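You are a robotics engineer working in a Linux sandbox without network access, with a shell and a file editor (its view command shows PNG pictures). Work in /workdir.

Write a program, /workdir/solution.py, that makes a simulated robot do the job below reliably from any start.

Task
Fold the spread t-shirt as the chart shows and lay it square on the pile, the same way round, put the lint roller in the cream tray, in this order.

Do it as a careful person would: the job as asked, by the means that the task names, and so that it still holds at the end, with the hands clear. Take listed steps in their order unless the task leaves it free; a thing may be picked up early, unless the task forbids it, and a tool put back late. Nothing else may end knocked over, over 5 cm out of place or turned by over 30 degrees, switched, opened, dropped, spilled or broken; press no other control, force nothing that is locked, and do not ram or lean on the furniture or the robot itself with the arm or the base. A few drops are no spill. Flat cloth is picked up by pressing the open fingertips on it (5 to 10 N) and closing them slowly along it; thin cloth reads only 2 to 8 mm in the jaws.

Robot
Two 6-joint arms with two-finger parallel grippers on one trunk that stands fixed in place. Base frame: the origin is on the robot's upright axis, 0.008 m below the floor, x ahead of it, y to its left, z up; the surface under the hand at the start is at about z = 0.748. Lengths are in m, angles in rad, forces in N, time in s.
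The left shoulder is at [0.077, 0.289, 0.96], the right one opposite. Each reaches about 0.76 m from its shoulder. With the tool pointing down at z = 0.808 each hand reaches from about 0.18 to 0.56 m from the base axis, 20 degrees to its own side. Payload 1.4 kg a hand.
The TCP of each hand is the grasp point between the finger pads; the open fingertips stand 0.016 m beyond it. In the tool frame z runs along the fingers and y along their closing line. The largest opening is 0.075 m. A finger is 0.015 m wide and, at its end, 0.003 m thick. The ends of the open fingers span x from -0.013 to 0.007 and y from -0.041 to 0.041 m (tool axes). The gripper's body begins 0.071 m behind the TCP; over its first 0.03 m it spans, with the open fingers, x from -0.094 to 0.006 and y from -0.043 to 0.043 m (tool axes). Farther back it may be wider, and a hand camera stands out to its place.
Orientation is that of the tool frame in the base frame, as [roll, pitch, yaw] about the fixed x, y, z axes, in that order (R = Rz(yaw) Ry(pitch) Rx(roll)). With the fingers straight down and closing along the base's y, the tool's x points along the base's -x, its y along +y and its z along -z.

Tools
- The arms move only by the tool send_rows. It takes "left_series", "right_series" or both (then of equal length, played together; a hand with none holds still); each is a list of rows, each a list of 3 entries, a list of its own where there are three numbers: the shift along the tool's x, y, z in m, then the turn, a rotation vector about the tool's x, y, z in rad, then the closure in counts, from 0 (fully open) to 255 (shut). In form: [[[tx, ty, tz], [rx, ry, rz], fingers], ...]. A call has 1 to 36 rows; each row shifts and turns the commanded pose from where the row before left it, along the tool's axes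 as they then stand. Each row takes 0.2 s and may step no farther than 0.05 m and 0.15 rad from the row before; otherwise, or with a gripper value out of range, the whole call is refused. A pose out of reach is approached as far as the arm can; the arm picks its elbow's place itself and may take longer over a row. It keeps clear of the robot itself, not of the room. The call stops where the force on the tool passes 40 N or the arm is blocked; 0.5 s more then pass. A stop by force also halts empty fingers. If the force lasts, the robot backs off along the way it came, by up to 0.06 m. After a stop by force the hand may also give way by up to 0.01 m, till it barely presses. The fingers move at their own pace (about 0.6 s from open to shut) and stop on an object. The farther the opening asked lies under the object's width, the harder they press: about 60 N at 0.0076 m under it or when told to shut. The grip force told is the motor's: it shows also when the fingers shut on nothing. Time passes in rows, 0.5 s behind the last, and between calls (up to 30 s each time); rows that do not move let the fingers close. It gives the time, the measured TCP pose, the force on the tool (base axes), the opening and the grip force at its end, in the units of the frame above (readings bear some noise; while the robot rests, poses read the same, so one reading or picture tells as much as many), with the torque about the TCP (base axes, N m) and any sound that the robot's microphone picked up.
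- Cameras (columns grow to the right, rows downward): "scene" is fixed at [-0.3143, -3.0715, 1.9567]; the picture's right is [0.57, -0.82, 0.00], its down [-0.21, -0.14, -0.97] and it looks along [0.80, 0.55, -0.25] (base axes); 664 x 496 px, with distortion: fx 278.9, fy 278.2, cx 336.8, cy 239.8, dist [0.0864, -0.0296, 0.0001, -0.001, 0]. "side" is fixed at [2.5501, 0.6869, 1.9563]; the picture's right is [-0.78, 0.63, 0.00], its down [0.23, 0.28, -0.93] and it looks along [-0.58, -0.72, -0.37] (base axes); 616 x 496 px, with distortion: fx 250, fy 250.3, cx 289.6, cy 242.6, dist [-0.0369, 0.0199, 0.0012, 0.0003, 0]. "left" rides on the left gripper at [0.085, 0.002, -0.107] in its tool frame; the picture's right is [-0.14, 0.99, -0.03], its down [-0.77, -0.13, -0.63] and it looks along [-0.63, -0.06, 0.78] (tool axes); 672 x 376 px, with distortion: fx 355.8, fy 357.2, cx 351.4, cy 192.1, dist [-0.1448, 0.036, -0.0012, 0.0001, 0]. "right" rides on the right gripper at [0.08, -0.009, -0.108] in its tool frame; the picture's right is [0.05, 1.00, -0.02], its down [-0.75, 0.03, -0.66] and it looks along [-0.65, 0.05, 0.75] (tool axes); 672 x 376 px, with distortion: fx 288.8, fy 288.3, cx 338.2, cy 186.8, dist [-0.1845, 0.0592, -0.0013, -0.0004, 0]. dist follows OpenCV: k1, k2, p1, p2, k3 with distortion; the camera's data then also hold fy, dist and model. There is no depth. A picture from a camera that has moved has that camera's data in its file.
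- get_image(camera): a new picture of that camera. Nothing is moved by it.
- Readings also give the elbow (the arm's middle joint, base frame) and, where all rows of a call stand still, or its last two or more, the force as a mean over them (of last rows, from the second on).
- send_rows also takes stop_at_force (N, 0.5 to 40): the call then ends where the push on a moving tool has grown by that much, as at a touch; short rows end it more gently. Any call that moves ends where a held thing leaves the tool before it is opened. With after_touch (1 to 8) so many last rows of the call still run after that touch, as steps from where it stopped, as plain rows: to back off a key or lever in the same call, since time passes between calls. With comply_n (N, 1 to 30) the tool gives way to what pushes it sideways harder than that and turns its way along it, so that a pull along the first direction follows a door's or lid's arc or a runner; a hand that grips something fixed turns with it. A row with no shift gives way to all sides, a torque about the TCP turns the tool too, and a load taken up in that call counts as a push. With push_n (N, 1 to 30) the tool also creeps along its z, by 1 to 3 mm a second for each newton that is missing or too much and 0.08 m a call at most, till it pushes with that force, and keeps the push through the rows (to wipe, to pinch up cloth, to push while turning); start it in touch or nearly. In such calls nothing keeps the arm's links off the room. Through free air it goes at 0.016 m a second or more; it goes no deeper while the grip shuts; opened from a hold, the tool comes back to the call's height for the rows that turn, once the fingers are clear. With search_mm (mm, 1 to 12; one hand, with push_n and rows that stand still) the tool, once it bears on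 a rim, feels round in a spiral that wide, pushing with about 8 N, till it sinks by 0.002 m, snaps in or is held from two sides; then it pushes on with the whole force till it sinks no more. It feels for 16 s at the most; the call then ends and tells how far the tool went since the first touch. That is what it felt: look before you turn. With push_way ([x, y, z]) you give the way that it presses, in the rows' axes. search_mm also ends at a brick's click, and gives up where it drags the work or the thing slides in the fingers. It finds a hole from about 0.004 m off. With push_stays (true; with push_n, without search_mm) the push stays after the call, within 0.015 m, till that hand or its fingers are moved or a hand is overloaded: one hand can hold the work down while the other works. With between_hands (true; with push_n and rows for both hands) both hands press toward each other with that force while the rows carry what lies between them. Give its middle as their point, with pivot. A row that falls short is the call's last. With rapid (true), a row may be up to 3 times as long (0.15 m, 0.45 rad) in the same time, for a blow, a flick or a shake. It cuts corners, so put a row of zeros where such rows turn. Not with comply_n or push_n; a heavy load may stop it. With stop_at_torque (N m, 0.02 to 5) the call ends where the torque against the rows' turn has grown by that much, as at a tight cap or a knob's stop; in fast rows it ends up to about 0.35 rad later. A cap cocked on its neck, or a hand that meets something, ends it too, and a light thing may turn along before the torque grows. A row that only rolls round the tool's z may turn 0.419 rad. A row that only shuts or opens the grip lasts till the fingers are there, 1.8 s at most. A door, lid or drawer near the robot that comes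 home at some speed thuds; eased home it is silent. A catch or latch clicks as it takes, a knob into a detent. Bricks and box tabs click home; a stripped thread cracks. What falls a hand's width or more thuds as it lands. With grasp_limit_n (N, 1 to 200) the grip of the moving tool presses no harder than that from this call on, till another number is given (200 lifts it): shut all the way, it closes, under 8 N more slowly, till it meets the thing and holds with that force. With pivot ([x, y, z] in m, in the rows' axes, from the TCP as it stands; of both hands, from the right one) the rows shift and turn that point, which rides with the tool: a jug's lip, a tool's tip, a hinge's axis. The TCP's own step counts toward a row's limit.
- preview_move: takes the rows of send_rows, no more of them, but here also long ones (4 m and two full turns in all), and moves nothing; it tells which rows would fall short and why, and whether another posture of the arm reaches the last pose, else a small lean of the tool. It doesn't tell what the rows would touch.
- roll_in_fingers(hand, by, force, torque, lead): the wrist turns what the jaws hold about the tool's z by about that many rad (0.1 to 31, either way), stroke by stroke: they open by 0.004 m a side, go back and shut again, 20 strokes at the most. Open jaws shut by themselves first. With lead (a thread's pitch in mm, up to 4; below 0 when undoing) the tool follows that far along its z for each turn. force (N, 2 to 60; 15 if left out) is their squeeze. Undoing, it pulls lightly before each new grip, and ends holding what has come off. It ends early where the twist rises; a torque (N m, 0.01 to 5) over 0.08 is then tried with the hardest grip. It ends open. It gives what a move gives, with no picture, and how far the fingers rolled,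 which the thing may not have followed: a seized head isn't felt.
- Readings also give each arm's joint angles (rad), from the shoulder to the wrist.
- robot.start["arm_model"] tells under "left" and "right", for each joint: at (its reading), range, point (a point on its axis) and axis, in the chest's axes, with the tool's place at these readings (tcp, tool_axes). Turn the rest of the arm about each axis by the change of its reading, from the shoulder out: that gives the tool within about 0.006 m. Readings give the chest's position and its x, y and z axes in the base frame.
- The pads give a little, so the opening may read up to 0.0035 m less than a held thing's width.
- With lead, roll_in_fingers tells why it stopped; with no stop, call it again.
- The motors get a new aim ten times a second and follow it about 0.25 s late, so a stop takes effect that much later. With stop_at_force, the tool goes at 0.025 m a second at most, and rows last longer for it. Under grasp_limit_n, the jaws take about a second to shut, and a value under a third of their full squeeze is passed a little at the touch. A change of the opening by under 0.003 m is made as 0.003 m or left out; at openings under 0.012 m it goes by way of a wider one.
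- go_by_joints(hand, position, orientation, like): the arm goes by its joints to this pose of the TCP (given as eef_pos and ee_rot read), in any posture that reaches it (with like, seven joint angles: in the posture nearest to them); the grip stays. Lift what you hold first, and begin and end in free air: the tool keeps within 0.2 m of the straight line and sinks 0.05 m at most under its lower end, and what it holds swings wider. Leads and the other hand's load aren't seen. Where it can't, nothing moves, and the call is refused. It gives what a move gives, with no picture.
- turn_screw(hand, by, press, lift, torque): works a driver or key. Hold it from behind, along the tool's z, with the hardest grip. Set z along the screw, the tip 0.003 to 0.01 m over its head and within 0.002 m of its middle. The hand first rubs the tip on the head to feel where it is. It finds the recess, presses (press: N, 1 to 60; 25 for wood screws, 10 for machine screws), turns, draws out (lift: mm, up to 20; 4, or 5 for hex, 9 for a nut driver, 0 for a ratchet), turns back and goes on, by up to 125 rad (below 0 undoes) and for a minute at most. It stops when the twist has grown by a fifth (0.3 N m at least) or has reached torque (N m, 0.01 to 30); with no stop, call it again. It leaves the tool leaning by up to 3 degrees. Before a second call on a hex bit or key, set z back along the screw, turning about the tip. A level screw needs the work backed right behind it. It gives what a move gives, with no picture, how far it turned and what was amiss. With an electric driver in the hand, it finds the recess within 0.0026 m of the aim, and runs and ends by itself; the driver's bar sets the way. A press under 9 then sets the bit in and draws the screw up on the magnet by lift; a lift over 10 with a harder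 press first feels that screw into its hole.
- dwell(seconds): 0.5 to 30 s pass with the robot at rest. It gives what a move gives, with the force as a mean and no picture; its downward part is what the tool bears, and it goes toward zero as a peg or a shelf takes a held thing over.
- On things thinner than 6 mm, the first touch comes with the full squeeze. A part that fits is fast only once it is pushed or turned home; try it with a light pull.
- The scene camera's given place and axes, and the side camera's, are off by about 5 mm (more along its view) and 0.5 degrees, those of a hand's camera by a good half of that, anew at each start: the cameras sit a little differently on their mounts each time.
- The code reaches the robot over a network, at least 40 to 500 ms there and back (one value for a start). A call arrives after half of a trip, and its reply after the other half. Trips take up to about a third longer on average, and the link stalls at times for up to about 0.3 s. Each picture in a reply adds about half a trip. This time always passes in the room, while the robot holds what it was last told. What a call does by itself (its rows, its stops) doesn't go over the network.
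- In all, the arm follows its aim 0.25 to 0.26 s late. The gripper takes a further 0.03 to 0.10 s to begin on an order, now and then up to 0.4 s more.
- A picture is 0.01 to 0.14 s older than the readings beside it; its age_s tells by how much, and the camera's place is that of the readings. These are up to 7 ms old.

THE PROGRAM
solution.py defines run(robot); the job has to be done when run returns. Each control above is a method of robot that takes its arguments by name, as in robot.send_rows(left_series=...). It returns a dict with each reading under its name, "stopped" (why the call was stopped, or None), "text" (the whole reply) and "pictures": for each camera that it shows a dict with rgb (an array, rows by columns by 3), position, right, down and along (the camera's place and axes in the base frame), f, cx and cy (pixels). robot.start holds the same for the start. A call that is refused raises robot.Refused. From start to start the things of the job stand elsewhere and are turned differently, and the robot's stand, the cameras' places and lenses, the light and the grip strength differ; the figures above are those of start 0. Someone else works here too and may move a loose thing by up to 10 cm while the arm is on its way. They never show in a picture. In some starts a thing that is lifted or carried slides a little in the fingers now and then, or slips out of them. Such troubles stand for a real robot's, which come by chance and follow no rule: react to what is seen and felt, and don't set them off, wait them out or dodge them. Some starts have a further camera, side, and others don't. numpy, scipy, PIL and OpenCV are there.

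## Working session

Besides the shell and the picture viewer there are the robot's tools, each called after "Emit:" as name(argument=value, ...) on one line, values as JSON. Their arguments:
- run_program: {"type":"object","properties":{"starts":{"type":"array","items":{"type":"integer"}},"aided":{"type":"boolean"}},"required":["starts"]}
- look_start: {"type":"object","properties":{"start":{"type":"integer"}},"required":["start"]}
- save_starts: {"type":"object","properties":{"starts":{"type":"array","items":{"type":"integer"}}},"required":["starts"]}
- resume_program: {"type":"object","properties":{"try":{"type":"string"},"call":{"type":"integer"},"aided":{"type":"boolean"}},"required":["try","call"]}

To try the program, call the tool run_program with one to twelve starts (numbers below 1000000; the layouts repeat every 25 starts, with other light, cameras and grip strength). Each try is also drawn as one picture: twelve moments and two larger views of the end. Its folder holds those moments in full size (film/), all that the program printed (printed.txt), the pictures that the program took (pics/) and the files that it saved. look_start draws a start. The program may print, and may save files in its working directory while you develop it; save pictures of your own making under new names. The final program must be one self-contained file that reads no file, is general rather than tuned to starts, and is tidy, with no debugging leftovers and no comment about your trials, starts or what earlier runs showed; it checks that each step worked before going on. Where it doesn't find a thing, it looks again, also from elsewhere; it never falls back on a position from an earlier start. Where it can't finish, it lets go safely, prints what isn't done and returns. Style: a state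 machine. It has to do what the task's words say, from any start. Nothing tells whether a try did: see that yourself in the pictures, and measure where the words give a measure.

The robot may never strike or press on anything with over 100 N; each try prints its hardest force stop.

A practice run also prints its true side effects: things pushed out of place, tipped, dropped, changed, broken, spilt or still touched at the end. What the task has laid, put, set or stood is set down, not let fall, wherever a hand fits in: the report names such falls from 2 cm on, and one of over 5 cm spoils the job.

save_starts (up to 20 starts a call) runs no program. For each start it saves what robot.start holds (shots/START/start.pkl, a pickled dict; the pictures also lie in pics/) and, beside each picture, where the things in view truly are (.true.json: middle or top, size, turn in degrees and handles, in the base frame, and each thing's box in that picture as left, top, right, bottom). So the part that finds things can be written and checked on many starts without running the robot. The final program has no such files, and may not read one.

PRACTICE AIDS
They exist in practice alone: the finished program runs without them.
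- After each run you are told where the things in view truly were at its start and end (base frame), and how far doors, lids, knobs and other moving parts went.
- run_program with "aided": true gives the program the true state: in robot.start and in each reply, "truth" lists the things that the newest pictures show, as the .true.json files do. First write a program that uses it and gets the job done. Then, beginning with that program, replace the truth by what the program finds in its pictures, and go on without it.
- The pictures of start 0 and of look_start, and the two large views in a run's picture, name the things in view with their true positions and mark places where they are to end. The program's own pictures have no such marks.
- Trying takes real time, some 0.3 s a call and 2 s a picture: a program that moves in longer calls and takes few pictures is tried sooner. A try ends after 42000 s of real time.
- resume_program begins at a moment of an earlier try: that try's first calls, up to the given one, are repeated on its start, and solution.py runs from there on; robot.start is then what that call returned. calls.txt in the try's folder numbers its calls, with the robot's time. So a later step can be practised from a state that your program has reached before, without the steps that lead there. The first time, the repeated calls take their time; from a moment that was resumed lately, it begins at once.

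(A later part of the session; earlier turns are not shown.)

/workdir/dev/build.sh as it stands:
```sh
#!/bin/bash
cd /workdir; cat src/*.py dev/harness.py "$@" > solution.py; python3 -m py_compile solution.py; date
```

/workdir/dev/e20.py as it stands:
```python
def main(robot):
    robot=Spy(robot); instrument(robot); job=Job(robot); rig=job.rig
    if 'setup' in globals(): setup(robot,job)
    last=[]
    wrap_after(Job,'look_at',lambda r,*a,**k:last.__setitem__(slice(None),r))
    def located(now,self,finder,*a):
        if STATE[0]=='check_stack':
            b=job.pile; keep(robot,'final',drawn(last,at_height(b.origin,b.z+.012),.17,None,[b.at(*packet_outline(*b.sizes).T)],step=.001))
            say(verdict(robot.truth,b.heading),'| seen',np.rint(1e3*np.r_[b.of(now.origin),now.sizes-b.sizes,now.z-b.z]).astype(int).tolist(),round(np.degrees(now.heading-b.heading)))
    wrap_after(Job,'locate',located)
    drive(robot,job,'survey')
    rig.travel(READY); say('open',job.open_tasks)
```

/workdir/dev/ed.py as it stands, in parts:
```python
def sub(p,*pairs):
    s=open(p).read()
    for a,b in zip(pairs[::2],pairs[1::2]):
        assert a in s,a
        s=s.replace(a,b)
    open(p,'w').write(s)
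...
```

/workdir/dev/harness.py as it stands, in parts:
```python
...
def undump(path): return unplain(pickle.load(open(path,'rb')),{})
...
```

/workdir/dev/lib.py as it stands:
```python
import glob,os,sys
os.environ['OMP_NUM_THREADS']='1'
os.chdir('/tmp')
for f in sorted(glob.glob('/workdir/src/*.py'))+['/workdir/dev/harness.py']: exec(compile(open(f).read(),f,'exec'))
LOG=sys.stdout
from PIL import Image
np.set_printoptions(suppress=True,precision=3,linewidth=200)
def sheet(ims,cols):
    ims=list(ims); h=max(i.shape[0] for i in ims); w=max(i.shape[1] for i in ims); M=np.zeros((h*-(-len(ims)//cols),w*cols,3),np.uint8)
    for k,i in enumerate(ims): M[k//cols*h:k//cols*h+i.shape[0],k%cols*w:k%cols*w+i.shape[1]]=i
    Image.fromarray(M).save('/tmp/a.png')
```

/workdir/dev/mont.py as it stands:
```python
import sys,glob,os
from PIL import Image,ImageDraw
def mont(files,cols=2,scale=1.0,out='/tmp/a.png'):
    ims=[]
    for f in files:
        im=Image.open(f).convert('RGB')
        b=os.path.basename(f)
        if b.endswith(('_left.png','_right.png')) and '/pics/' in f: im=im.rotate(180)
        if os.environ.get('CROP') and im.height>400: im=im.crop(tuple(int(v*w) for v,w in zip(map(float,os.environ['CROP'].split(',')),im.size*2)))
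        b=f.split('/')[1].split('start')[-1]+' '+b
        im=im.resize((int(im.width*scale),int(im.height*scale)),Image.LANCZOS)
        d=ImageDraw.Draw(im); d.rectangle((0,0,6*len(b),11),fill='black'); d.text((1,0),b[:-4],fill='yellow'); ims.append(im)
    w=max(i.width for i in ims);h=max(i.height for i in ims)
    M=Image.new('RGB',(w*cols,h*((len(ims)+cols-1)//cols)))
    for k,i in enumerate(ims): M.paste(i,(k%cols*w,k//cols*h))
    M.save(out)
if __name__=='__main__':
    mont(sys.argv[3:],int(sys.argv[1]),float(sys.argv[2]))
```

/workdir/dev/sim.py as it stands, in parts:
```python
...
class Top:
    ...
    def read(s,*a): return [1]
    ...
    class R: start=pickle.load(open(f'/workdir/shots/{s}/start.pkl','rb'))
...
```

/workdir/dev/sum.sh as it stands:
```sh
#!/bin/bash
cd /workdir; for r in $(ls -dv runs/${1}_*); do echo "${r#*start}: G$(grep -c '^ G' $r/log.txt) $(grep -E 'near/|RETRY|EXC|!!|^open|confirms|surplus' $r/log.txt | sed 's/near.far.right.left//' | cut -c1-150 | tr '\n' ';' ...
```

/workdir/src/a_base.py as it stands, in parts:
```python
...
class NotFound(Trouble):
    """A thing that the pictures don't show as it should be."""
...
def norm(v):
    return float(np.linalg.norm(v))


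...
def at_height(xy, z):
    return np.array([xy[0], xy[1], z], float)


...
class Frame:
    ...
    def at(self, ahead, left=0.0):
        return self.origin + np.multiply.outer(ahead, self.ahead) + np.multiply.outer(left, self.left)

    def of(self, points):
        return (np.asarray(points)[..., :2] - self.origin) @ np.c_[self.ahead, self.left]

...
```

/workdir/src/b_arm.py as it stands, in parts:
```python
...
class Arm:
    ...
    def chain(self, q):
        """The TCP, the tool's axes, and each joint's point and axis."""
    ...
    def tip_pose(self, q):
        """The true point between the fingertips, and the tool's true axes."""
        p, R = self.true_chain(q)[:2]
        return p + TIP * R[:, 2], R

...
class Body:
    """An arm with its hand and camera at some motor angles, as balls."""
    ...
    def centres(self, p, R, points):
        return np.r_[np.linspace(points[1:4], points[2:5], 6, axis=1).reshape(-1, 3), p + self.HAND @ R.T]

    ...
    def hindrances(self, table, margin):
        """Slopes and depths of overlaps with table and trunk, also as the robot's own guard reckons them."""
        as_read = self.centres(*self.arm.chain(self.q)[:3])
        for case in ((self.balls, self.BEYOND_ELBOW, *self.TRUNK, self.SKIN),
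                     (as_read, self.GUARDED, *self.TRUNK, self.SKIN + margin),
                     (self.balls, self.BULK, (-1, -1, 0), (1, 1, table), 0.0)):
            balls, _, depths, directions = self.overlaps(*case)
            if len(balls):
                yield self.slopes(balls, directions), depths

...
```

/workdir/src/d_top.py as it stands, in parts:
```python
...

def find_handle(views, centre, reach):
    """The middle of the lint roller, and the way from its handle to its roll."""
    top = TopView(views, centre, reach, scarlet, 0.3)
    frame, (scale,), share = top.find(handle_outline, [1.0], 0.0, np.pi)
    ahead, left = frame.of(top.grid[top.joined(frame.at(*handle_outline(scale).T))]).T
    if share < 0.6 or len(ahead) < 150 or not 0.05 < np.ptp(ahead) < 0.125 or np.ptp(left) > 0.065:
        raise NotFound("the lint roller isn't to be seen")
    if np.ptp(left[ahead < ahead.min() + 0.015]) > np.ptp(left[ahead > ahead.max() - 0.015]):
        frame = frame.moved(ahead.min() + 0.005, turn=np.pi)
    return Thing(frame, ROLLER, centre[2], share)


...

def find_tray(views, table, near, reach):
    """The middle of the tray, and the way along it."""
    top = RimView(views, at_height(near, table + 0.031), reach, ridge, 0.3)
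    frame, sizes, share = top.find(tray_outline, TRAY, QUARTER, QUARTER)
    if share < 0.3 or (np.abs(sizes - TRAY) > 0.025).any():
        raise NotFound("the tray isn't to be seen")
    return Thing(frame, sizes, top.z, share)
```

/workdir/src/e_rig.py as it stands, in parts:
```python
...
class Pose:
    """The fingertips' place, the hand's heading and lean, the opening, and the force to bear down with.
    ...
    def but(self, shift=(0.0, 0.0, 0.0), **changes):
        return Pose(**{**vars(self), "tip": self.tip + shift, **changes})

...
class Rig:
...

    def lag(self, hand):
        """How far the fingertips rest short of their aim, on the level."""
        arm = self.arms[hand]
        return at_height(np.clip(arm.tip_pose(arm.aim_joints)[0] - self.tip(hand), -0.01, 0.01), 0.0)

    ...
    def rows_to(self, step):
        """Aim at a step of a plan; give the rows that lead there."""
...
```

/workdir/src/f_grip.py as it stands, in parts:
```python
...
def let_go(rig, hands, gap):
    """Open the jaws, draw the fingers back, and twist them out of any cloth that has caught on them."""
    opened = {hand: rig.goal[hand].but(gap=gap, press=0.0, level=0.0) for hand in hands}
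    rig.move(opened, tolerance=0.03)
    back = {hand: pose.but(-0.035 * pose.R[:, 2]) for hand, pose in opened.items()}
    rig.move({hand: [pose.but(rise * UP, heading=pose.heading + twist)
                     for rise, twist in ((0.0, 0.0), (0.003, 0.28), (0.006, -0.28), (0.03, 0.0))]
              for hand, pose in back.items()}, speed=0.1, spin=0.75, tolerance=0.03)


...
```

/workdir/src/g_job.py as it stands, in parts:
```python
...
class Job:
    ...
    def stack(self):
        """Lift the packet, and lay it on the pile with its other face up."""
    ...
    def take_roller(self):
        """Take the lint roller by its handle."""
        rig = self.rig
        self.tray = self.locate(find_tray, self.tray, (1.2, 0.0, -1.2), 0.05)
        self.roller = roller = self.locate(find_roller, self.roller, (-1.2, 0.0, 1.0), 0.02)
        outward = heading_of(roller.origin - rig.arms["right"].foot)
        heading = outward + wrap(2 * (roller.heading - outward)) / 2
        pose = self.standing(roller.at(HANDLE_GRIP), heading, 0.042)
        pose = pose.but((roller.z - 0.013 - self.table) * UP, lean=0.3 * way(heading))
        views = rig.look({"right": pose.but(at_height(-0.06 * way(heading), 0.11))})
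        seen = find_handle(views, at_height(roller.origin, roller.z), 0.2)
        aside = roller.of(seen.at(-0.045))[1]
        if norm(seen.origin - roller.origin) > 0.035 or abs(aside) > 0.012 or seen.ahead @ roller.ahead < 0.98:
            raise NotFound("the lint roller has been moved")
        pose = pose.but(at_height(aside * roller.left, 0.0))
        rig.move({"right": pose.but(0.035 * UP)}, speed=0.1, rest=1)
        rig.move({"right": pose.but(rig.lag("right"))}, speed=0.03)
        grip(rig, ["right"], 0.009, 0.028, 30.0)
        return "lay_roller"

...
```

View /tmp/a.png

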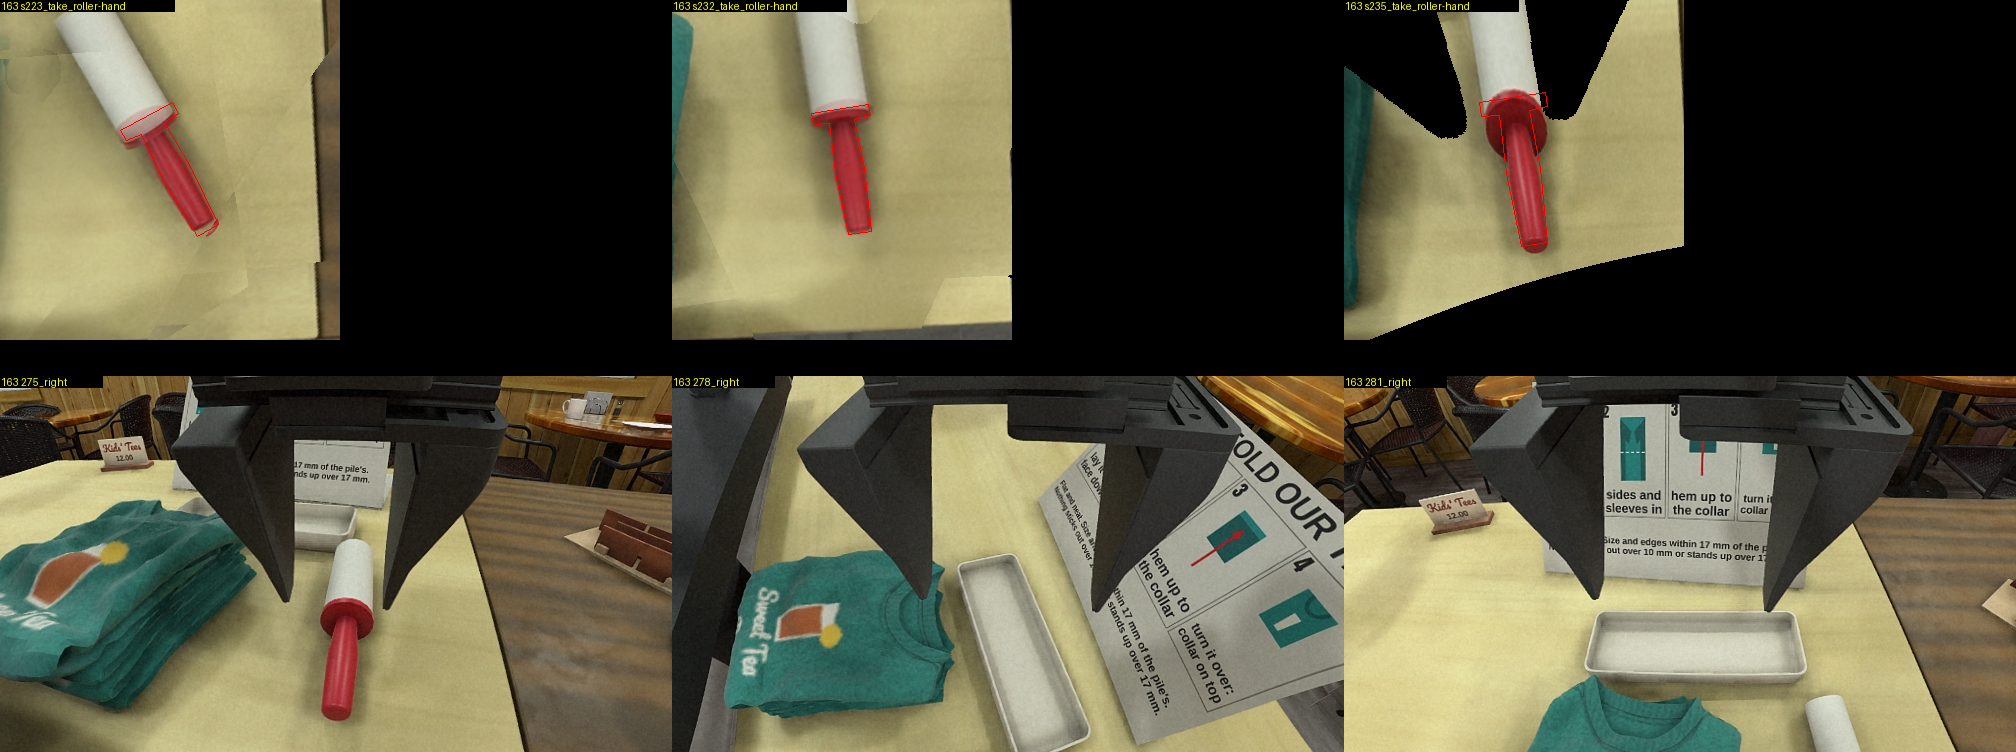

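```bash
cd /workdir; for f in runs/04[0-7]_*/log.txt; do if grep -q '^take_roller' $f; then echo "$f $(sed -n '/^take_roller/,/^lay_roller/p' $f | grep -E 'fit hand|shut' | tail -3 | sed 's/ fit hand//' | tr '\n' ' ')"; fi; done | cut -c6-200; python3 dev/mont.py 4 1 runs/047_*/s*final.png
```

```text
040_start158/log.txt  [0.408, -0.611] 16 [1.224] 0.88  [0.409, -0.61] 16 [1.212] 0.88  shut r19.4[-1, 0, 1] 
040_start167/log.txt  [0.45, -0.472] 10 [1.002] 1.0  [0.461, -0.47] 10 [1.123] 0.88  shut r18.5[-1, 1, -1] 
040_start172/log.txt  [0.393, -0.417] -20 [0.951] 1.0  [0.398, -0.417] -19 [1.01] 0.9  shut r18.2[0, 1, 1] 
040_start174/log.txt  [0.346, -0.491] 11 [1.058] 0.89  [0.345, -0.489] 12 [1.043] 0.91  shut r18.9[-2, -1, 1] 
042_start150/log.txt  [0.405, -0.413] -27 [1.042] 1.0  [0.416, -0.415] -23 [1.034] 0.83  shut r19.1[0, -1, 1] 
042_start155/log.txt  [0.341, -0.437] 10 [1.023] 1.0  [0.352, -0.435] 11 [1.08] 0.83  shut r18.7[0, 0, 3] 
042_start157/log.txt  [0.309, -0.456] 0 [1.036] 0.86  [0.308, -0.454] 0 [1.031] 0.88  shut r19.2[0, 0, -1] 
042_start158/log.txt  [0.361, -0.528] -2 [1.261] 0.88  [0.361, -0.526] -2 [1.168] 0.85  shut r20.1[3, -1, 4] 
042_start159/log.txt  [0.358, -0.35] 24 [0.977] 1.0  [0.367, -0.346] 24 [1.029] 0.89  shut r17.7[1, 0, 0] 
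042_start162/log.txt  [0.432, -0.468] 7 [1.011] 1.0  [0.441, -0.467] 8 [1.024] 0.89  shut r19.0[0, -1, 0] 
042_start163/log.txt  [0.359, -0.389] 27 [1.14] 0.83  [0.355, -0.389] 27 [1.058] 0.79  shut r20.3[2, 1, 0] 
042_start166/log.txt  [0.465, -0.405] 3 [0.984] 1.0  [0.475, -0.406] 3 [1.06] 0.92  shut r18.2[0, 0, 0] 
042_start171/log.txt  [0.379, -0.34] -22 [0.941] 0.98  [0.389, -0.344] -21 [1.011] 0.92  shut r17.2[0, 0, 0] 
042_start175/log.txt  [0.404, -0.412] -27 [1.058] 1.0  [0.416, -0.424] -32 [1.03] 0.73  [0.416, -0.417] -15 [1.088] 0.63 
042_start180/log.txt  [0.353, -0.442] 11 [1.147] 0.88  [0.35, -0.443] 9 [1.069] 0.89  shut r18.9[0, -3, 1] 
042_start183/log.txt  [0.358, -0.526] -3 [1.112] 0.83  [0.358, -0.524] -1 [1.096] 0.92  shut r19.8[0, -3, -1] 
047_start155/log.txt  [0.341, -0.437] 10 [1.028] 1.0  [0.357, -0.432] 11 [1.203] 0.92  shut r18.7[1, -3, 3] 
047_start157/log.txt  [0.262, -0.53] 12 [0.995] 1.0  [0.282, -0.532] 12 [1.201] 0.87  shut r18.5[-1, 0, 0] 
047_start158/log.txt  [0.345, -0.527] -2 [1.097] 1.0  [0.365, -0.528] -2 [1.272] 0.92  shut r20.1[3, -2, 5] 
047_start159/log.txt  [0.358, -0.35] 23 [0.985] 1.0  [0.37, -0.345] 23 [1.111] 0.9  shut r17.5[-1, 0, 0] 
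047_start162/log.txt  [0.432, -0.467] 8 [1.009] 1.0  [0.441, -0.467] 8 [1.124] 0.9  shut r18.9[1, -3, 2] 
047_start163/log.txt  [0.342, -0.403] 9 [1.079] 1.0  [0.343, -0.402] 9 [1.093] 1.0  [0.367, -0.402] 7 [1.289] 0.9 
047_start165/log.txt  [0.324, -0.424] 13 [1.113] 1.0  [0.345, -0.422] 11 [1.307] 0.87  shut r20.2[0, 0, 1] 
047_start166/log.txt  [0.463, -0.406] 4 [0.975] 1.0  [0.476, -0.406] 4 [1.116] 0.88  shut r17.8[0, 2, 1] 
047_start171/log.txt  [0.378, -0.34] -22 [0.93] 1.0  [0.39, -0.343] -21 [1.062] 0.86  shut r17.2[-1, -1, 0] 
047_start173/log.txt  [0.295, -0.474] 33 [0.977] 0.98  [0.308, -0.467] 35 [1.158] 0.82  shut r18.4[-5, -1, -5] 
047_start175/log.txt  [0.405, -0.413] -27 [1.032] 1.0  [0.418, -0.421] -27 [1.069] 0.91  shut r19.1[1, 0, 0] 
047_start180/log.txt  [0.339, -0.446] 10 [1.032] 1.0  [0.354, -0.442] 11 [1.203] 0.93  shut r18.9[-3, 0, 0] 
```

View /tmp/a.png

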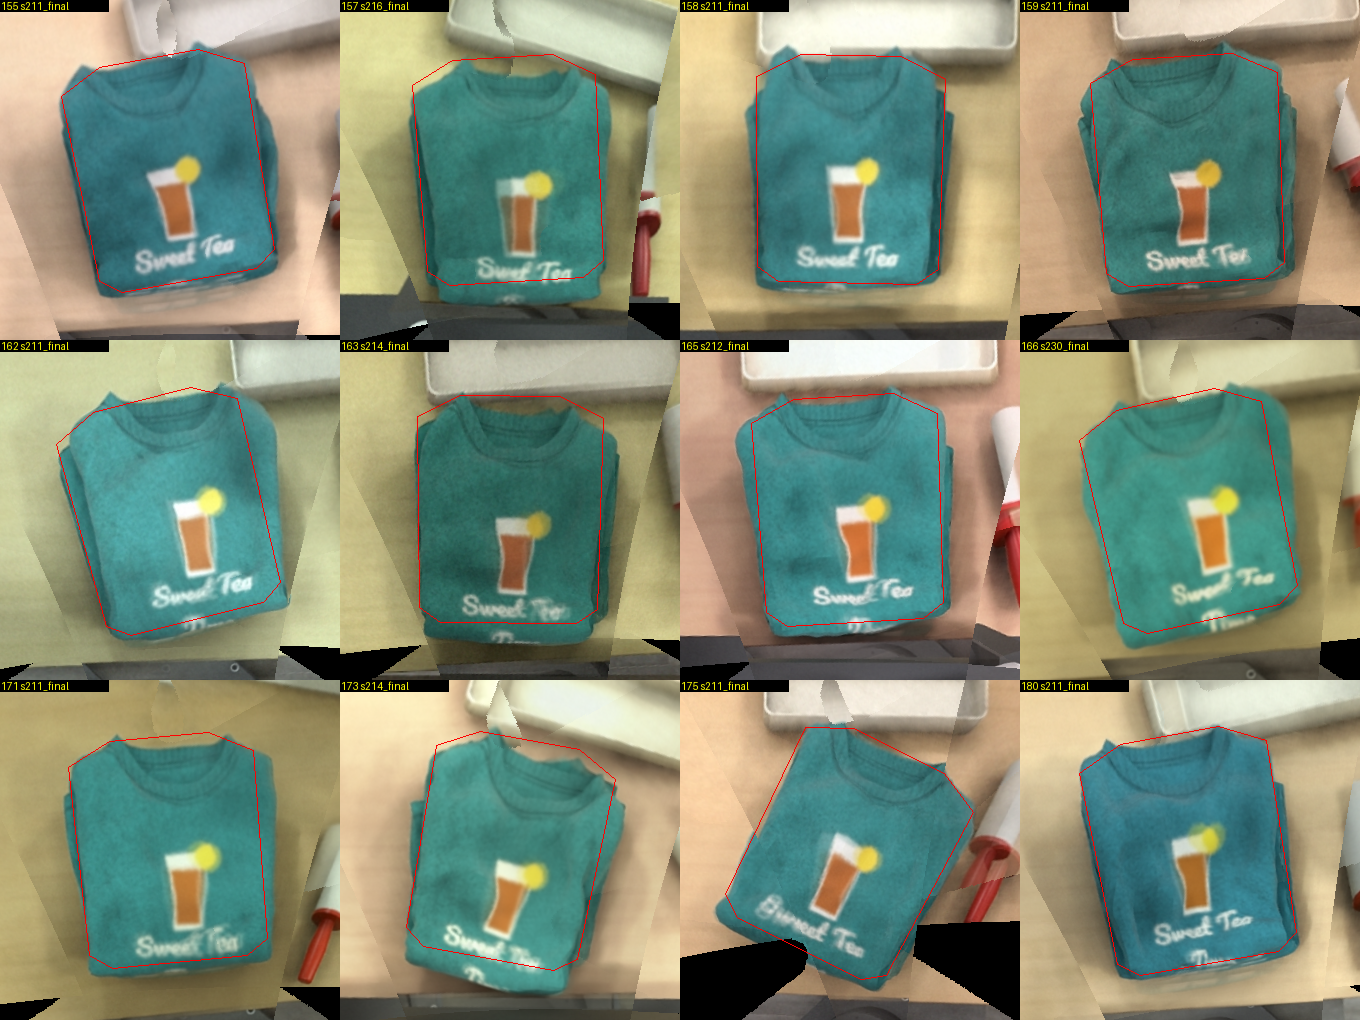

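```bash
cd /workdir; for f in runs/047_*/log.txt; do echo "${f:14:3} $(sed -n '/^take_packet/,/^take_roller/p' $f | grep -E 'fit pack|shut|end|near|G$|!!' | sed 's/ fit pack//; s/near.far.right.left//' | tr '\n' '|')"; done | cut -c1-420; sed -n '1,/^take_packet/p' runs/047_start166/log.txt | cut -c1-120
```

```text
155  [0.348, -0.238] 10 [0.226, 0.187] 1.0| [0.377, 0.122] 192 [0.217, 0.194] 0.96| shut l6.8[1, 0, 2] r6.5[1, 0, 0]| end l6.1[5, -3, 8] r5.8[1, 0, 1]| [0.35, -0.241] 10 [0.239, 0.197] 1.0| [17, 33, 7, -6] centre [-7, -1] neck 12 top 20 mean 19 n3 | seen [2, -3, 13, 10, 12] 0|
157  [0.305, -0.295] 4 [0.224, 0.184] 1.0| [0.382, 0.125] 193 [0.224, 0.184] 1.0| shut l7.7[0, 3, 0] r8.9[0, -1, -2]| end l7.2[2, -2, 7] r7.7[3, -3, 2]| G| G| G| G| G| [0.303, -0.3] 0 [0.203, 0.192] 1.0| [-11, -12, -8, -2] centre [-29, -4] neck -8 top 25 mean 20 n3 | seen [-3, -5, -21, 8, 28] -3|
158  [0.337, -0.313] -1 [0.227, 0.189] 0.99| [0.38, 0.116] 195 [0.216, 0.178] 0.99| shut l7.1[-1, 0, -1] r6.5[1, 2, 2]| end l6.8[4, -2, 7] r6.1[2, 2, 4]| [0.34, -0.309] -1 [0.239, 0.189] 0.99| [9, 32, 17, -8] centre [-11, 7] neck 8 top 22 mean 18 n3 | seen [2, 4, 12, 0, 16] 0|
159  [0.332, -0.162] 3 [0.227, 0.187] 1.0| [0.377, 0.121] 191 [0.218, 0.19] 0.99| shut l6.9[-3, -1, 0] r6.9[1, 0, 2]| end l6.6[3, -5, 6] r6.6[2, -1, 1]| [0.334, -0.162] 5 [0.24, 0.202] 0.98| [3, 7, -1, -2] centre [-13, 3] neck 15 top 22 mean 18 n3 | seen [2, -1, 13, 16, 16] 2|
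162  [0.403, -0.209] 14 [0.226, 0.187] 1.0| [0.379, 0.121] 193 [0.223, 0.186] 0.98| shut l7.5[-2, 0, 2] r7.7[-3, 1, 0]| end l6.9[1, 0, 3] r7.2[0, -1, 0]| [0.404, -0.22] 10 [0.242, 0.202] 0.98| [-7, 9, -18, -11] centre [-18, -12] neck -10 top 25 mean 20 n3 | seen [-2, -11, 16, 15, 20] -4|
163  [0.32, -0.188] -1 [0.227, 0.186] 1.0| [0.377, 0.124] 192 [0.225, 0.18] 0.98| shut l8.0[-1, 1, 0] r7.0[-2, 0, 0]| end l7.3[3, -3, 7] r6.7[6, 0, -4]| G| G| G|   !! call 174 ['the right forearm leant on something, up to 5 N'] {'left_series': 0.1305814, 'right_series': 0.1238108}| [0.306, -0.191] -4 [0.237, 0.19] 1.0| [-8, 24, -10, -12] centre [-26, -2] neck 6 top 22 mean 18 n3 | seen [-14, -3, 9, 4, 24] -3|
165  [0.308, -0.245] 3 [0.226, 0.186] 0.99| [0.379, 0.124] 191 [0.218, 0.189] 0.98| shut l7.1[-2, -2, 1] r6.4[2, 0, -1]| end l6.5[4, -3, 7] r6.0[4, 0, 1]| G| [0.308, -0.244] 6 [0.238, 0.201] 1.0| [1, 7, 3, 10] centre [-16, 4] neck 2 top 29 mean 20 n3 | seen [0, 1, 12, 15, 20] 3|
166  [0.436, -0.199] 12 [0.225, 0.186] 1.0| [0.385, 0.118] 191 [0.22, 0.199] 0.98| shut l8.8[1, 1, 2] r5.3[1, -2, -1]| end l7.3[2, -1, 4] r4.9[0, 1, 0]| [0.436, -0.203] 10 [0.241, 0.207] 0.98| [3, 1, -19, 1] centre [-14, 0] neck 1 top 21 mean 18 n3 | seen [-1, -4, 15, 21, 16] -2|
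171  [0.428, -0.163] 5 [0.225, 0.186] 1.0| [0.376, 0.117] 194 [0.221, 0.197] 1.0| shut l7.0[-1, 0, 2] r8.2[-1, -1, 0]| end l6.6[0, -4, 3] r7.0[-1, 0, -1]| [0.422, -0.167] 4 [0.231, 0.202] 1.0| [-2, -1, -14, -7] centre [-16, -2] neck -2 top 23 mean 19 n3 | seen [-6, -4, 6, 16, 24] -2|
173  [0.319, -0.226] -11 [0.222, 0.182] 1.0| [0.373, 0.125] 187 [0.22, 0.185] 1.0| shut l6.8[-3, 1, 2] r7.2[0, -1, -3]| end l6.4[5, -5, 9] r6.4[7, 0, -3]| G| G| G| [0.302, -0.222] -15 [0.236, 0.195] 0.95| [-11, -8, -6, -12] centre [-32, 0] neck -10 top 24 mean 19 n3 | seen [-17, 0, 15, 13, 20] -4|
175  [0.384, -0.241] -27 [0.221, 0.188] 1.0| [0.38, 0.117] 195 [0.223, 0.181] 1.0| shut l8.6[-2, 0, 1] r6.8[-4, 5, 2]| end l7.9[-1, -2, 1] r6.5[5, 0, 1]| [0.379, -0.242] -28 [0.235, 0.193] 0.97| [-5, 9, 4, -4] centre [-18, -5] neck 10 top 25 mean 20 n3 | seen [-4, -3, 13, 5, 20] -1|
180  [0.349, -0.246] 10 [0.232, 0.19] 1.0| [0.375, 0.117] 187 [0.218, 0.184] 1.0| shut l6.3[-2, -2, 2] r5.9[5, -5, -4]| end l5.9[4, -1, 7] r5.6[1, 1, 3]| [0.35, -0.243] 9 [0.241, 0.193] 0.99| [5, 16, 5, -10] centre [-11, 7] neck 12 top 26 mean 19 n3 | seen [2, 2, 10, 2, 16] -1|
survey 0
 fit pack [0.434, -0.199] 12 [0.233, 0.186] 1.0
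 fit shir [0.337, 0.181] 8 [1.013] 1.0
draw_in 36
 shut r2.8[-1, 0, -1]
turn_face_down 53
 fit shir [0.215, 0.136] 31 [1.016] 1.0
 shut l3.5[-3, 1, 1]
 end l2.8[3, -1, 1] r2.8[2, 0, -2]
inspect 70
 fit half [0.346, 0.003] 84 [0.078, 0.101] 0.97
fold_far_side 78
 shut l0.0[-6, 4, 1] r2.8[-7, -1, -1]
 RETRY Missed("the left hand hasn't got a proper hold")
inspect 89
 fit half [0.331, -0.006] 79 [0.064, 0.11] 0.84
fold_far_side 97
 shut l1.8[-5, 5, 2] r3.8[-7, -1, -1]
 end l1.8[1, -1, 3] r3.5[0, 1, 2]
inspect 110
 fit stri [0.358, 0.002] 82 [0.175, 0.21, 0.422] 0.98
fold_hem 118
 shut l2.8[1, 3, -1]
 end l2.4[0, 3, 3]
inspect 134
 fit pack [0.403, 0.309] 81 [0.216, 0.202] 0.97
swing_round 142
take_packet 152
```

```bash
cd /workdir; for s in 157 173 165; do sed -n '/^take_roller/,/^lay_roller/p' runs/047_start$s/log.txt | grep 'fit hand' | tr '\n' ' '; echo; done; sed -n '163,177p' runs/047_start163/calls.txt | cut -c1-60 | tr '\n' ';'; echo; sed -n '163,180p' runs/047_start157/calls.txt | cut -c1-60 | tr '\n' ';'; echo
cat > /tmp/r1.py <<'E'
exec(open('/workdir/dev/lib.py').read())
import sys
for s in (163,157,165):
  for nG in (0,1,2,3):
    d=undump(glob.glob(f'/workdir/runs/047_start{s}/at*_stack.pkl')[0] if 0 else sorted(glob.glob(f'/workdir/runs/047_start{s}/at???_stack.pkl'))[0]); job=d['job']; rig=job.rig
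    plans=[]
    def send(plan):
        plans.append(plan)
        for st in plan: rig.rows_to(st)
    rig.send=send; cnt=[0]
    def allowed(plan):
        if len(plans)==3 and cnt[0]<nG: cnt[0]+=1; return False
        return True
    rig.allowed=allowed
    job.stack()
    print(s,nG)
    for st in ([plans[1][-1]] if nG==0 else [])+[plans[3][0],plans[3][3],plans[3][-1]]:
        o=[]
        for h,(p,q) in st.items():
            a=rig.arms[h]; P=Pose.of(*a.tip_pose(q),0); B=Body(a,q)
            o.append(f"{h[0]} tip{np.rint(1e3*(P.tip-p.tip)).astype(int)} hd{np.degrees(P.heading):.0f} lean{P.lean.round(2)} low{1e3*((B.balls[:,2]-B.RADII)[6:36].min()-job.table):.0f}")
        print('   ',*o)
E
python3 /tmp/r1.py
```

```text
 fit hand [0.288, -0.45] -2 [0.994] 1.0  fit hand [0.289, -0.45] 0 [1.021] 1.0  fit hand [0.294, -0.452] -1 [1.005] 1.0  fit hand [0.295, -0.453] -1 [1.014] 1.0  fit hand [0.312, -0.455] 0 [1.175] 0.89  fit hand [0.261, -0.53] 12 [0.978] 1.0  fit hand [0.262, -0.53] 12 [0.995] 1.0  fit hand [0.282, -0.532] 12 [1.201] 0.87 
 fit hand [0.29, -0.473] 32 [0.958] 1.0  fit hand [0.291, -0.473] 34 [0.978] 1.0  fit hand [0.294, -0.474] 33 [0.964] 0.98  fit hand [0.295, -0.474] 33 [0.977] 0.98  fit hand [0.308, -0.467] 35 [1.158] 0.82 
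 fit hand [0.323, -0.426] 13 [1.105] 0.98  fit hand [0.324, -0.425] 14 [1.113] 1.0  fit hand [0.323, -0.425] 12 [1.103] 0.98  fit hand [0.324, -0.424] 13 [1.113] 1.0  fit hand [0.345, -0.422] 11 [1.307] 0.87 
163 286.8 s preview_move;164 293.9 s send_rows;165 295.8 s send_rows;166 296.4 s preview_move;167 301.3 s send_rows;168 301.8 s preview_move;169 312.8 s send_rows;170 313.5 s preview_move;171 314.2 s preview_move;172 315.0 s preview_move;173 315.6 s preview_move;174 320.8 s send_rows;175 321.4 s preview_move;176 327.3 s send_rows;177 327.8 s preview_move;
163 298.9 s preview_move;164 306.3 s send_rows;165 309.1 s send_rows;166 309.7 s preview_move;167 314.5 s send_rows;168 314.9 s preview_move;169 316.6 s send_rows;170 317.2 s preview_move;171 317.8 s preview_move;172 318.4 s preview_move;173 321.9 s send_rows;174 322.5 s preview_move;175 323.0 s preview_move;176 323.6 s preview_move;177 324.2 s preview_move;178 329.9 s send_rows;179 330.3 s preview_move;180 332.1 s send_rows;
163 0
    l tip[2 0 2] hd-81 lean[ 0.18 -0.4 ] low127 r tip[ 2  0 -1] hd-65 lean[0.26 0.85] low47
    l tip[2 0 3] hd-82 lean[ 0.18 -0.4 ] low138 r tip[ 3  0 -1] hd-62 lean[0.16 1.  ] low44
    l tip[0 0 3] hd-71 lean[ 0.37 -0.31] low149 r tip[2 0 2] hd-52 lean[0.17 0.33] low127
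    l tip[2 0 1] hd-90 lean[ 0.52 -0.45] low159 r tip[1 0 2] hd-77 lean[0.32 0.28] low149
163 1
    l tip[2 0 3] hd-81 lean[ 0.16 -0.41] low139 r tip[ 3  0 -1] hd-57 lean[0.1  1.06] low37
    l tip[0 0 3] hd-70 lean[ 0.36 -0.32] low151 r tip[3 0 1] hd-48 lean[0.08 0.38] low123
    l tip[2 0 1] hd-92 lean[ 0.51 -0.52] low152 r tip[ 1 -1  3] hd-75 lean[0.27 0.26] low154
163 2
    l tip[2 0 3] hd-79 lean[ 0.07 -0.4 ] low142 r tip[ 3  0 -1] hd-55 lean[0.05 1.16] low27
    l tip[2 0 3] hd-68 lean[ 0.22 -0.38] low152 r tip[3 0 0] hd-41 lean[-0.08  0.66] low96
    l tip[4 1 2] hd-95 lean[ 0.34 -0.59] low150 r tip[ 2 -1  4] hd-70 lean[0.17 0.25] low159
163 3
    l tip[3 0 3] hd-77 lean[-0.09 -0.4 ] low139 r tip[ 4  0 -2] hd-53 lean[-0.04  1.29] low0
    l tip[8 0 2] hd-71 lean[-0.01 -0.44] low152 r tip[13  0 -8] hd-37 lean[-0.13  1.22] low28
    l tip[10  0  2] hd-94 lean[ 0.09 -0.51] low167 r tip[9 0 2] hd-61 lean[-0.13  0.36] low150
157 0
    l tip[2 0 2] hd-80 lean[ 0.1  -0.38] low140 r tip[ 1 -1  1] hd-74 lean[0.35 0.64] low74
    l tip[2 1 3] hd-89 lean[ 0.1  -0.49] low137 r tip[ 2 -1  0] hd-75 lean[0.46 0.7 ] low74
    l tip[7 1 1] hd-70 lean[ 0.14 -0.45] low153 r tip[ 5 -1  0] hd-57 lean[0.37 0.69] low96
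    l tip[7 1 2] hd-92 lean[ 0.22 -0.58] low163 r tip[5 0 2] hd-76 lean[0.38 0.52] low136
157 1
    l tip[5 1 1] hd-87 lean[ 0.06 -0.56] low125 r tip[ 4 -1  0] hd-69 lean[0.33 0.76] low73
    l tip[12  0  1] hd-75 lean[ 0.02 -0.48] low152 r tip[8 0 0] hd-55 lean[0.21 0.67] low102
    l tip[8 1 5] hd-97 lean[ 0.18 -0.67] low153 r tip[8 0 1] hd-72 lean[0.21 0.58] low136
157 2
    l tip[10  1  0] hd-90 lean[-0.06 -0.57] low124 r tip[ 6 -1 -1] hd-65 lean[0.17 0.78] low75
    l tip[16  0  0] hd-76 lean[-0.13 -0.44] low156 r tip[11  0  0] hd-53 lean[0.05 0.64] low106
    l tip[11  1  7] hd-97 lean[ 0.   -0.62] low163 r tip[12  0  0] hd-67 lean[0.04 0.64] low132
157 3
    l tip[16  0  0] hd-92 lean[-0.26 -0.49] low131 r tip[11  0 -4] hd-58 lean[-0.03  0.98] low50
    l tip[23  0  0] hd-80 lean[-0.37 -0.48] low144 r tip[17  0 -1] hd-48 lean[-0.2   0.63] low101
    l tip[19  1  8] hd-99 lean[-0.25 -0.57] low166 r tip[18  0  0] hd-62 lean[-0.22  0.68] low125
165 0
    l tip[3 0 2] hd-78 lean[ 0.08 -0.35] low136 r tip[2 0 0] hd-64 lean[0.23 0.78] low60
    l tip[2 0 3] hd-79 lean[ 0.09 -0.34] low148 r tip[ 2 -1  0] hd-57 lean[0.17 0.83] low68
    l tip[4 0 1] hd-67 lean[ 0.23 -0.33] low158 r tip[ 2 -1  0] hd-43 lean[0.18 0.81] low88
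    l tip[5 0 1] hd-89 lean[ 0.29 -0.47] low170 r tip[0 0 3] hd-82 lean[0.36 0.2 ] low157
165 1
    l tip[2 0 3] hd-78 lean[ 0.07 -0.35] low148 r tip[ 3 -1  0] hd-54 lean[0.11 0.92] low58
    l tip[4 0 1] hd-67 lean[ 0.23 -0.33] low158 r tip[ 3 -1  0] hd-39 lean[0.12 0.85] low84
    l tip[5 0 1] hd-90 lean[ 0.28 -0.52] low165 r tip[1 0 4] hd-74 lean[0.25 0.21] low163
165 2
    l tip[3 0 3] hd-73 lean[ 0.   -0.37] low146 r tip[ 3 -1 -1] hd-51 lean[0.04 1.02] low48
    l tip[7 0 2] hd-67 lean[ 0.09 -0.39] low159 r tip[ 5 -1  0] hd-36 lean[0.01 0.84] low84
    l tip[8 0 2] hd-90 lean[ 0.19 -0.46] low176 r tip[5 0 3] hd-65 lean[0.06 0.27] low162
165 3
    l tip[5 0 3] hd-72 lean[-0.16 -0.38] low138 r tip[ 3 -1 -1] hd-47 lean[-0.06  1.16] low31
    l tip[14  0  1] hd-72 lean[-0.15 -0.42] low150 r tip[12  0 -2] hd-39 lean[-0.16  0.8 ] low82
    l tip[15  0  1] hd-91 lean[-0.08 -0.41] low184 r tip[12  0  1] hd-60 lean[-0.19  0.38] low150
```

```bash
cd /workdir; cp -r src old/src10; cat dev/ed.py; cat > /tmp/e.py <<'E'
import sys; sys.path.insert(0,'/workdir/dev')
from ed import *
sub('/workdir/src/b_arm.py',
'''        """Slopes and depths of overlaps with table and trunk, also as the robot's own guard reckons them."""
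        as_read = self.centres(*self.arm.chain(self.q)[:3])
''','''        """Slopes and depths of overlaps with table and trunk, also as the robot's own guard reckons them."""
        as_read = self.centres(*self.arm.chain(self.q)[:3])
        bare, with_things = (1, 1, table), (1, -0.25, table + 0.052)
''',
'(self.balls, self.BULK, (-1, -1, 0), (1, 1, table), 0.0)','(self.balls, self.BULK, (-1, -1, 0), (bare, with_things), 0.0)')
sub('/workdir/src/d_top.py',
'def find_handle(views, centre, reach):','def find_handle(views, centre, reach, longest=0.125):',
'np.ptp(ahead) < 0.125','np.ptp(ahead) < longest',
'''def find_tray(''','''def handle_shift(views, roller):
    """How far beside its known place the lint roller's handle shows from close by."""
    seen = find_handle(views, at_height(roller.origin, roller.z), 0.2, longest=0.16)
    aside = roller.of(seen.at(-0.045))[1]
    if norm(seen.origin - roller.origin) > 0.04 or abs(aside) > 0.012 or seen.ahead @ roller.ahead < 0.98:
        raise NotFound("the lint roller has been moved")
    return at_height(aside * roller.left, 0.0)


def find_tray(''')
sub('/workdir/src/g_job.py',
'''        seen = find_handle(views, at_height(roller.origin, roller.z), 0.2)
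        aside = roller.of(seen.at(-0.045))[1]
        if norm(seen.origin - roller.origin) > 0.035 or abs(aside) > 0.012 or seen.ahead @ roller.ahead < 0.98:
            raise NotFound("the lint roller has been moved")
        pose = pose.but(at_height(aside * roller.left, 0.0))
''','''        if self.visits["take_roller"] < 3:
            pose = pose.but(handle_shift(views, roller))
''')
sub('/workdir/src/e_rig.py',
'''    def lag(self, hand):''','''    def pointing(self, hand):
        arm = self.arms[hand]
        return arm.tip_pose(arm.joints)[1][:, 2]

    def lag(self, hand):''')
sub('/workdir/src/f_grip.py','pose.but(-0.035 * pose.R[:, 2])','pose.but(-0.035 * rig.pointing(hand))')
E
python3 /tmp/e.py; python3 /tmp/r1.py | head -17; cd dev; python3 sim.py | grep -v '^The ' | tail -30 | cut -c1-150
```

```text
def sub(p,*pairs):
    s=open(p).read()
    for a,b in zip(pairs[::2],pairs[1::2]):
        assert a in s,a
        s=s.replace(a,b)
    open(p,'w').write(s)
def between(p,a,b,new):
    s=open(p).read(); i=s.index(a); j=s.index(b,i) if b else len(s); open(p,'w').write(s[:i]+new+s[j:])
163 0
    l tip[2 0 2] hd-81 lean[ 0.18 -0.4 ] low127 r tip[2 0 0] hd-64 lean[0.25 0.81] low52
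    l tip[1 0 2] hd-83 lean[ 0.28 -0.41] low138 r tip[2 0 0] hd-63 lean[0.28 0.7 ] low79
    l tip[0 0 1] hd-74 lean[ 0.52 -0.29] low149 r tip[1 0 1] hd-59 lean[0.41 0.46] low118
    l tip[0 0 0] hd-90 lean[ 0.74 -0.44] low152 r tip[0 0 1] hd-85 lean[0.51 0.27] low147
163 1
    l tip[1 0 2] hd-82 lean[ 0.27 -0.4 ] low139 r tip[2 0 0] hd-60 lean[0.2  0.71] low80
    l tip[0 0 1] hd-73 lean[ 0.52 -0.29] low149 r tip[2 0 1] hd-56 lean[0.35 0.47] low121
    l tip[0 0 0] hd-90 lean[ 0.74 -0.46] low152 r tip[1 0 1] hd-81 lean[0.45 0.31] low149
163 2
    l tip[2 0 2] hd-81 lean[ 0.18 -0.4 ] low143 r tip[ 3  0 -1] hd-53 lean[0.17 0.98] low52
    l tip[1 0 2] hd-70 lean[ 0.44 -0.33] low152 r tip[2 0 1] hd-52 lean[0.27 0.48] low122
    l tip[0 0 1] hd-89 lean[ 0.63 -0.48] low156 r tip[1 0 2] hd-76 lean[0.34 0.35] low154
163 3
    l tip[3 0 2] hd-79 lean[ 0.04 -0.4 ] low147 r tip[3 0 0] hd-51 lean[-0.01  0.73] low79
    l tip[1 0 2] hd-67 lean[ 0.3  -0.41] low152 r tip[2 0 1] hd-47 lean[0.14 0.51] low122
    l tip[0 0 2] hd-87 lean[ 0.46 -0.49] low166 r tip[2 0 2] hd-67 lean[0.18 0.41] low155multiprocessing.pool.RemoteTraceback: 
"""
Traceback (most recent call last):
  File "/workdir/dev/sim.py", line 59, in one
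    state=getattr(job,state)()
  File "/workdir/src/g_job.py", line 286, in take_roller
    pose = pose.but(handle_shift(views, roller))
                    ~~~~~~~~~~~~^^^^^^^^^^^^^^^
  File "/workdir/src/d_top.py", line 275, in handle_shift
    seen = find_handle(views, at_height(roller.origin, roller.z), 0.2, longest=0.16)
TypeError: one.<locals>.<lambda>() got an unexpected keyword argument 'longest'
"""

The above exception was the direct cause of the following exception:

Traceback (most recent call last):
  File "/workdir/dev/sim.py", line 69, in <module>
    R=Pool(2).map(one,range(25)); bad=[r for r in R if not r.endswith('ok') or 'clear -' in r]; print(len(bad),'bad',*[r for r in R if r.endswith('ok')][:1],*bad[:8],sep='\n')
TypeError: one.<locals>.<lambda>() got an unexpected keyword argument 'longest'
```

```bash
cd /workdir; sed -i '48s/lambda \*a:/lambda *a,**k:/' dev/sim.py; (cd dev; python3 sim.py | grep -v '^The ' | tail -12 | cut -c1-200); sed -i 's/allowed0=Rig.allowed; Rig.allowed=allowed/allowed0=Rig.allowed; Rig.allowed=allowed/' dev/e30.py; dev/build.sh dev/e20.py dev/e30.py
```

```text
4
bad
0 near 0.265 pile [ 0.39 -0.24] -27 t 261 jump 0.42 clear -0.012 cpu 5 ok
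0 near 0.265 pile [ 0.39 -0.24] -27 t 261 jump 0.42 clear -0.012 cpu 5 ok
1 near 0.287 pile [ 0.46 -0.23] -6 t 257 jump 0.45 clear -0.001 cpu 5 ok
7 near 0.265 pile [ 0.32 -0.3 ] 4 t 260 jump 0.42 clear -0.002 cpu 6 ok
16 near 0.278 pile [ 0.44 -0.2 ] 12 t 258 jump 0.44 clear -0.010 cpu 6 ok
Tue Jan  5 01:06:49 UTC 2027
```

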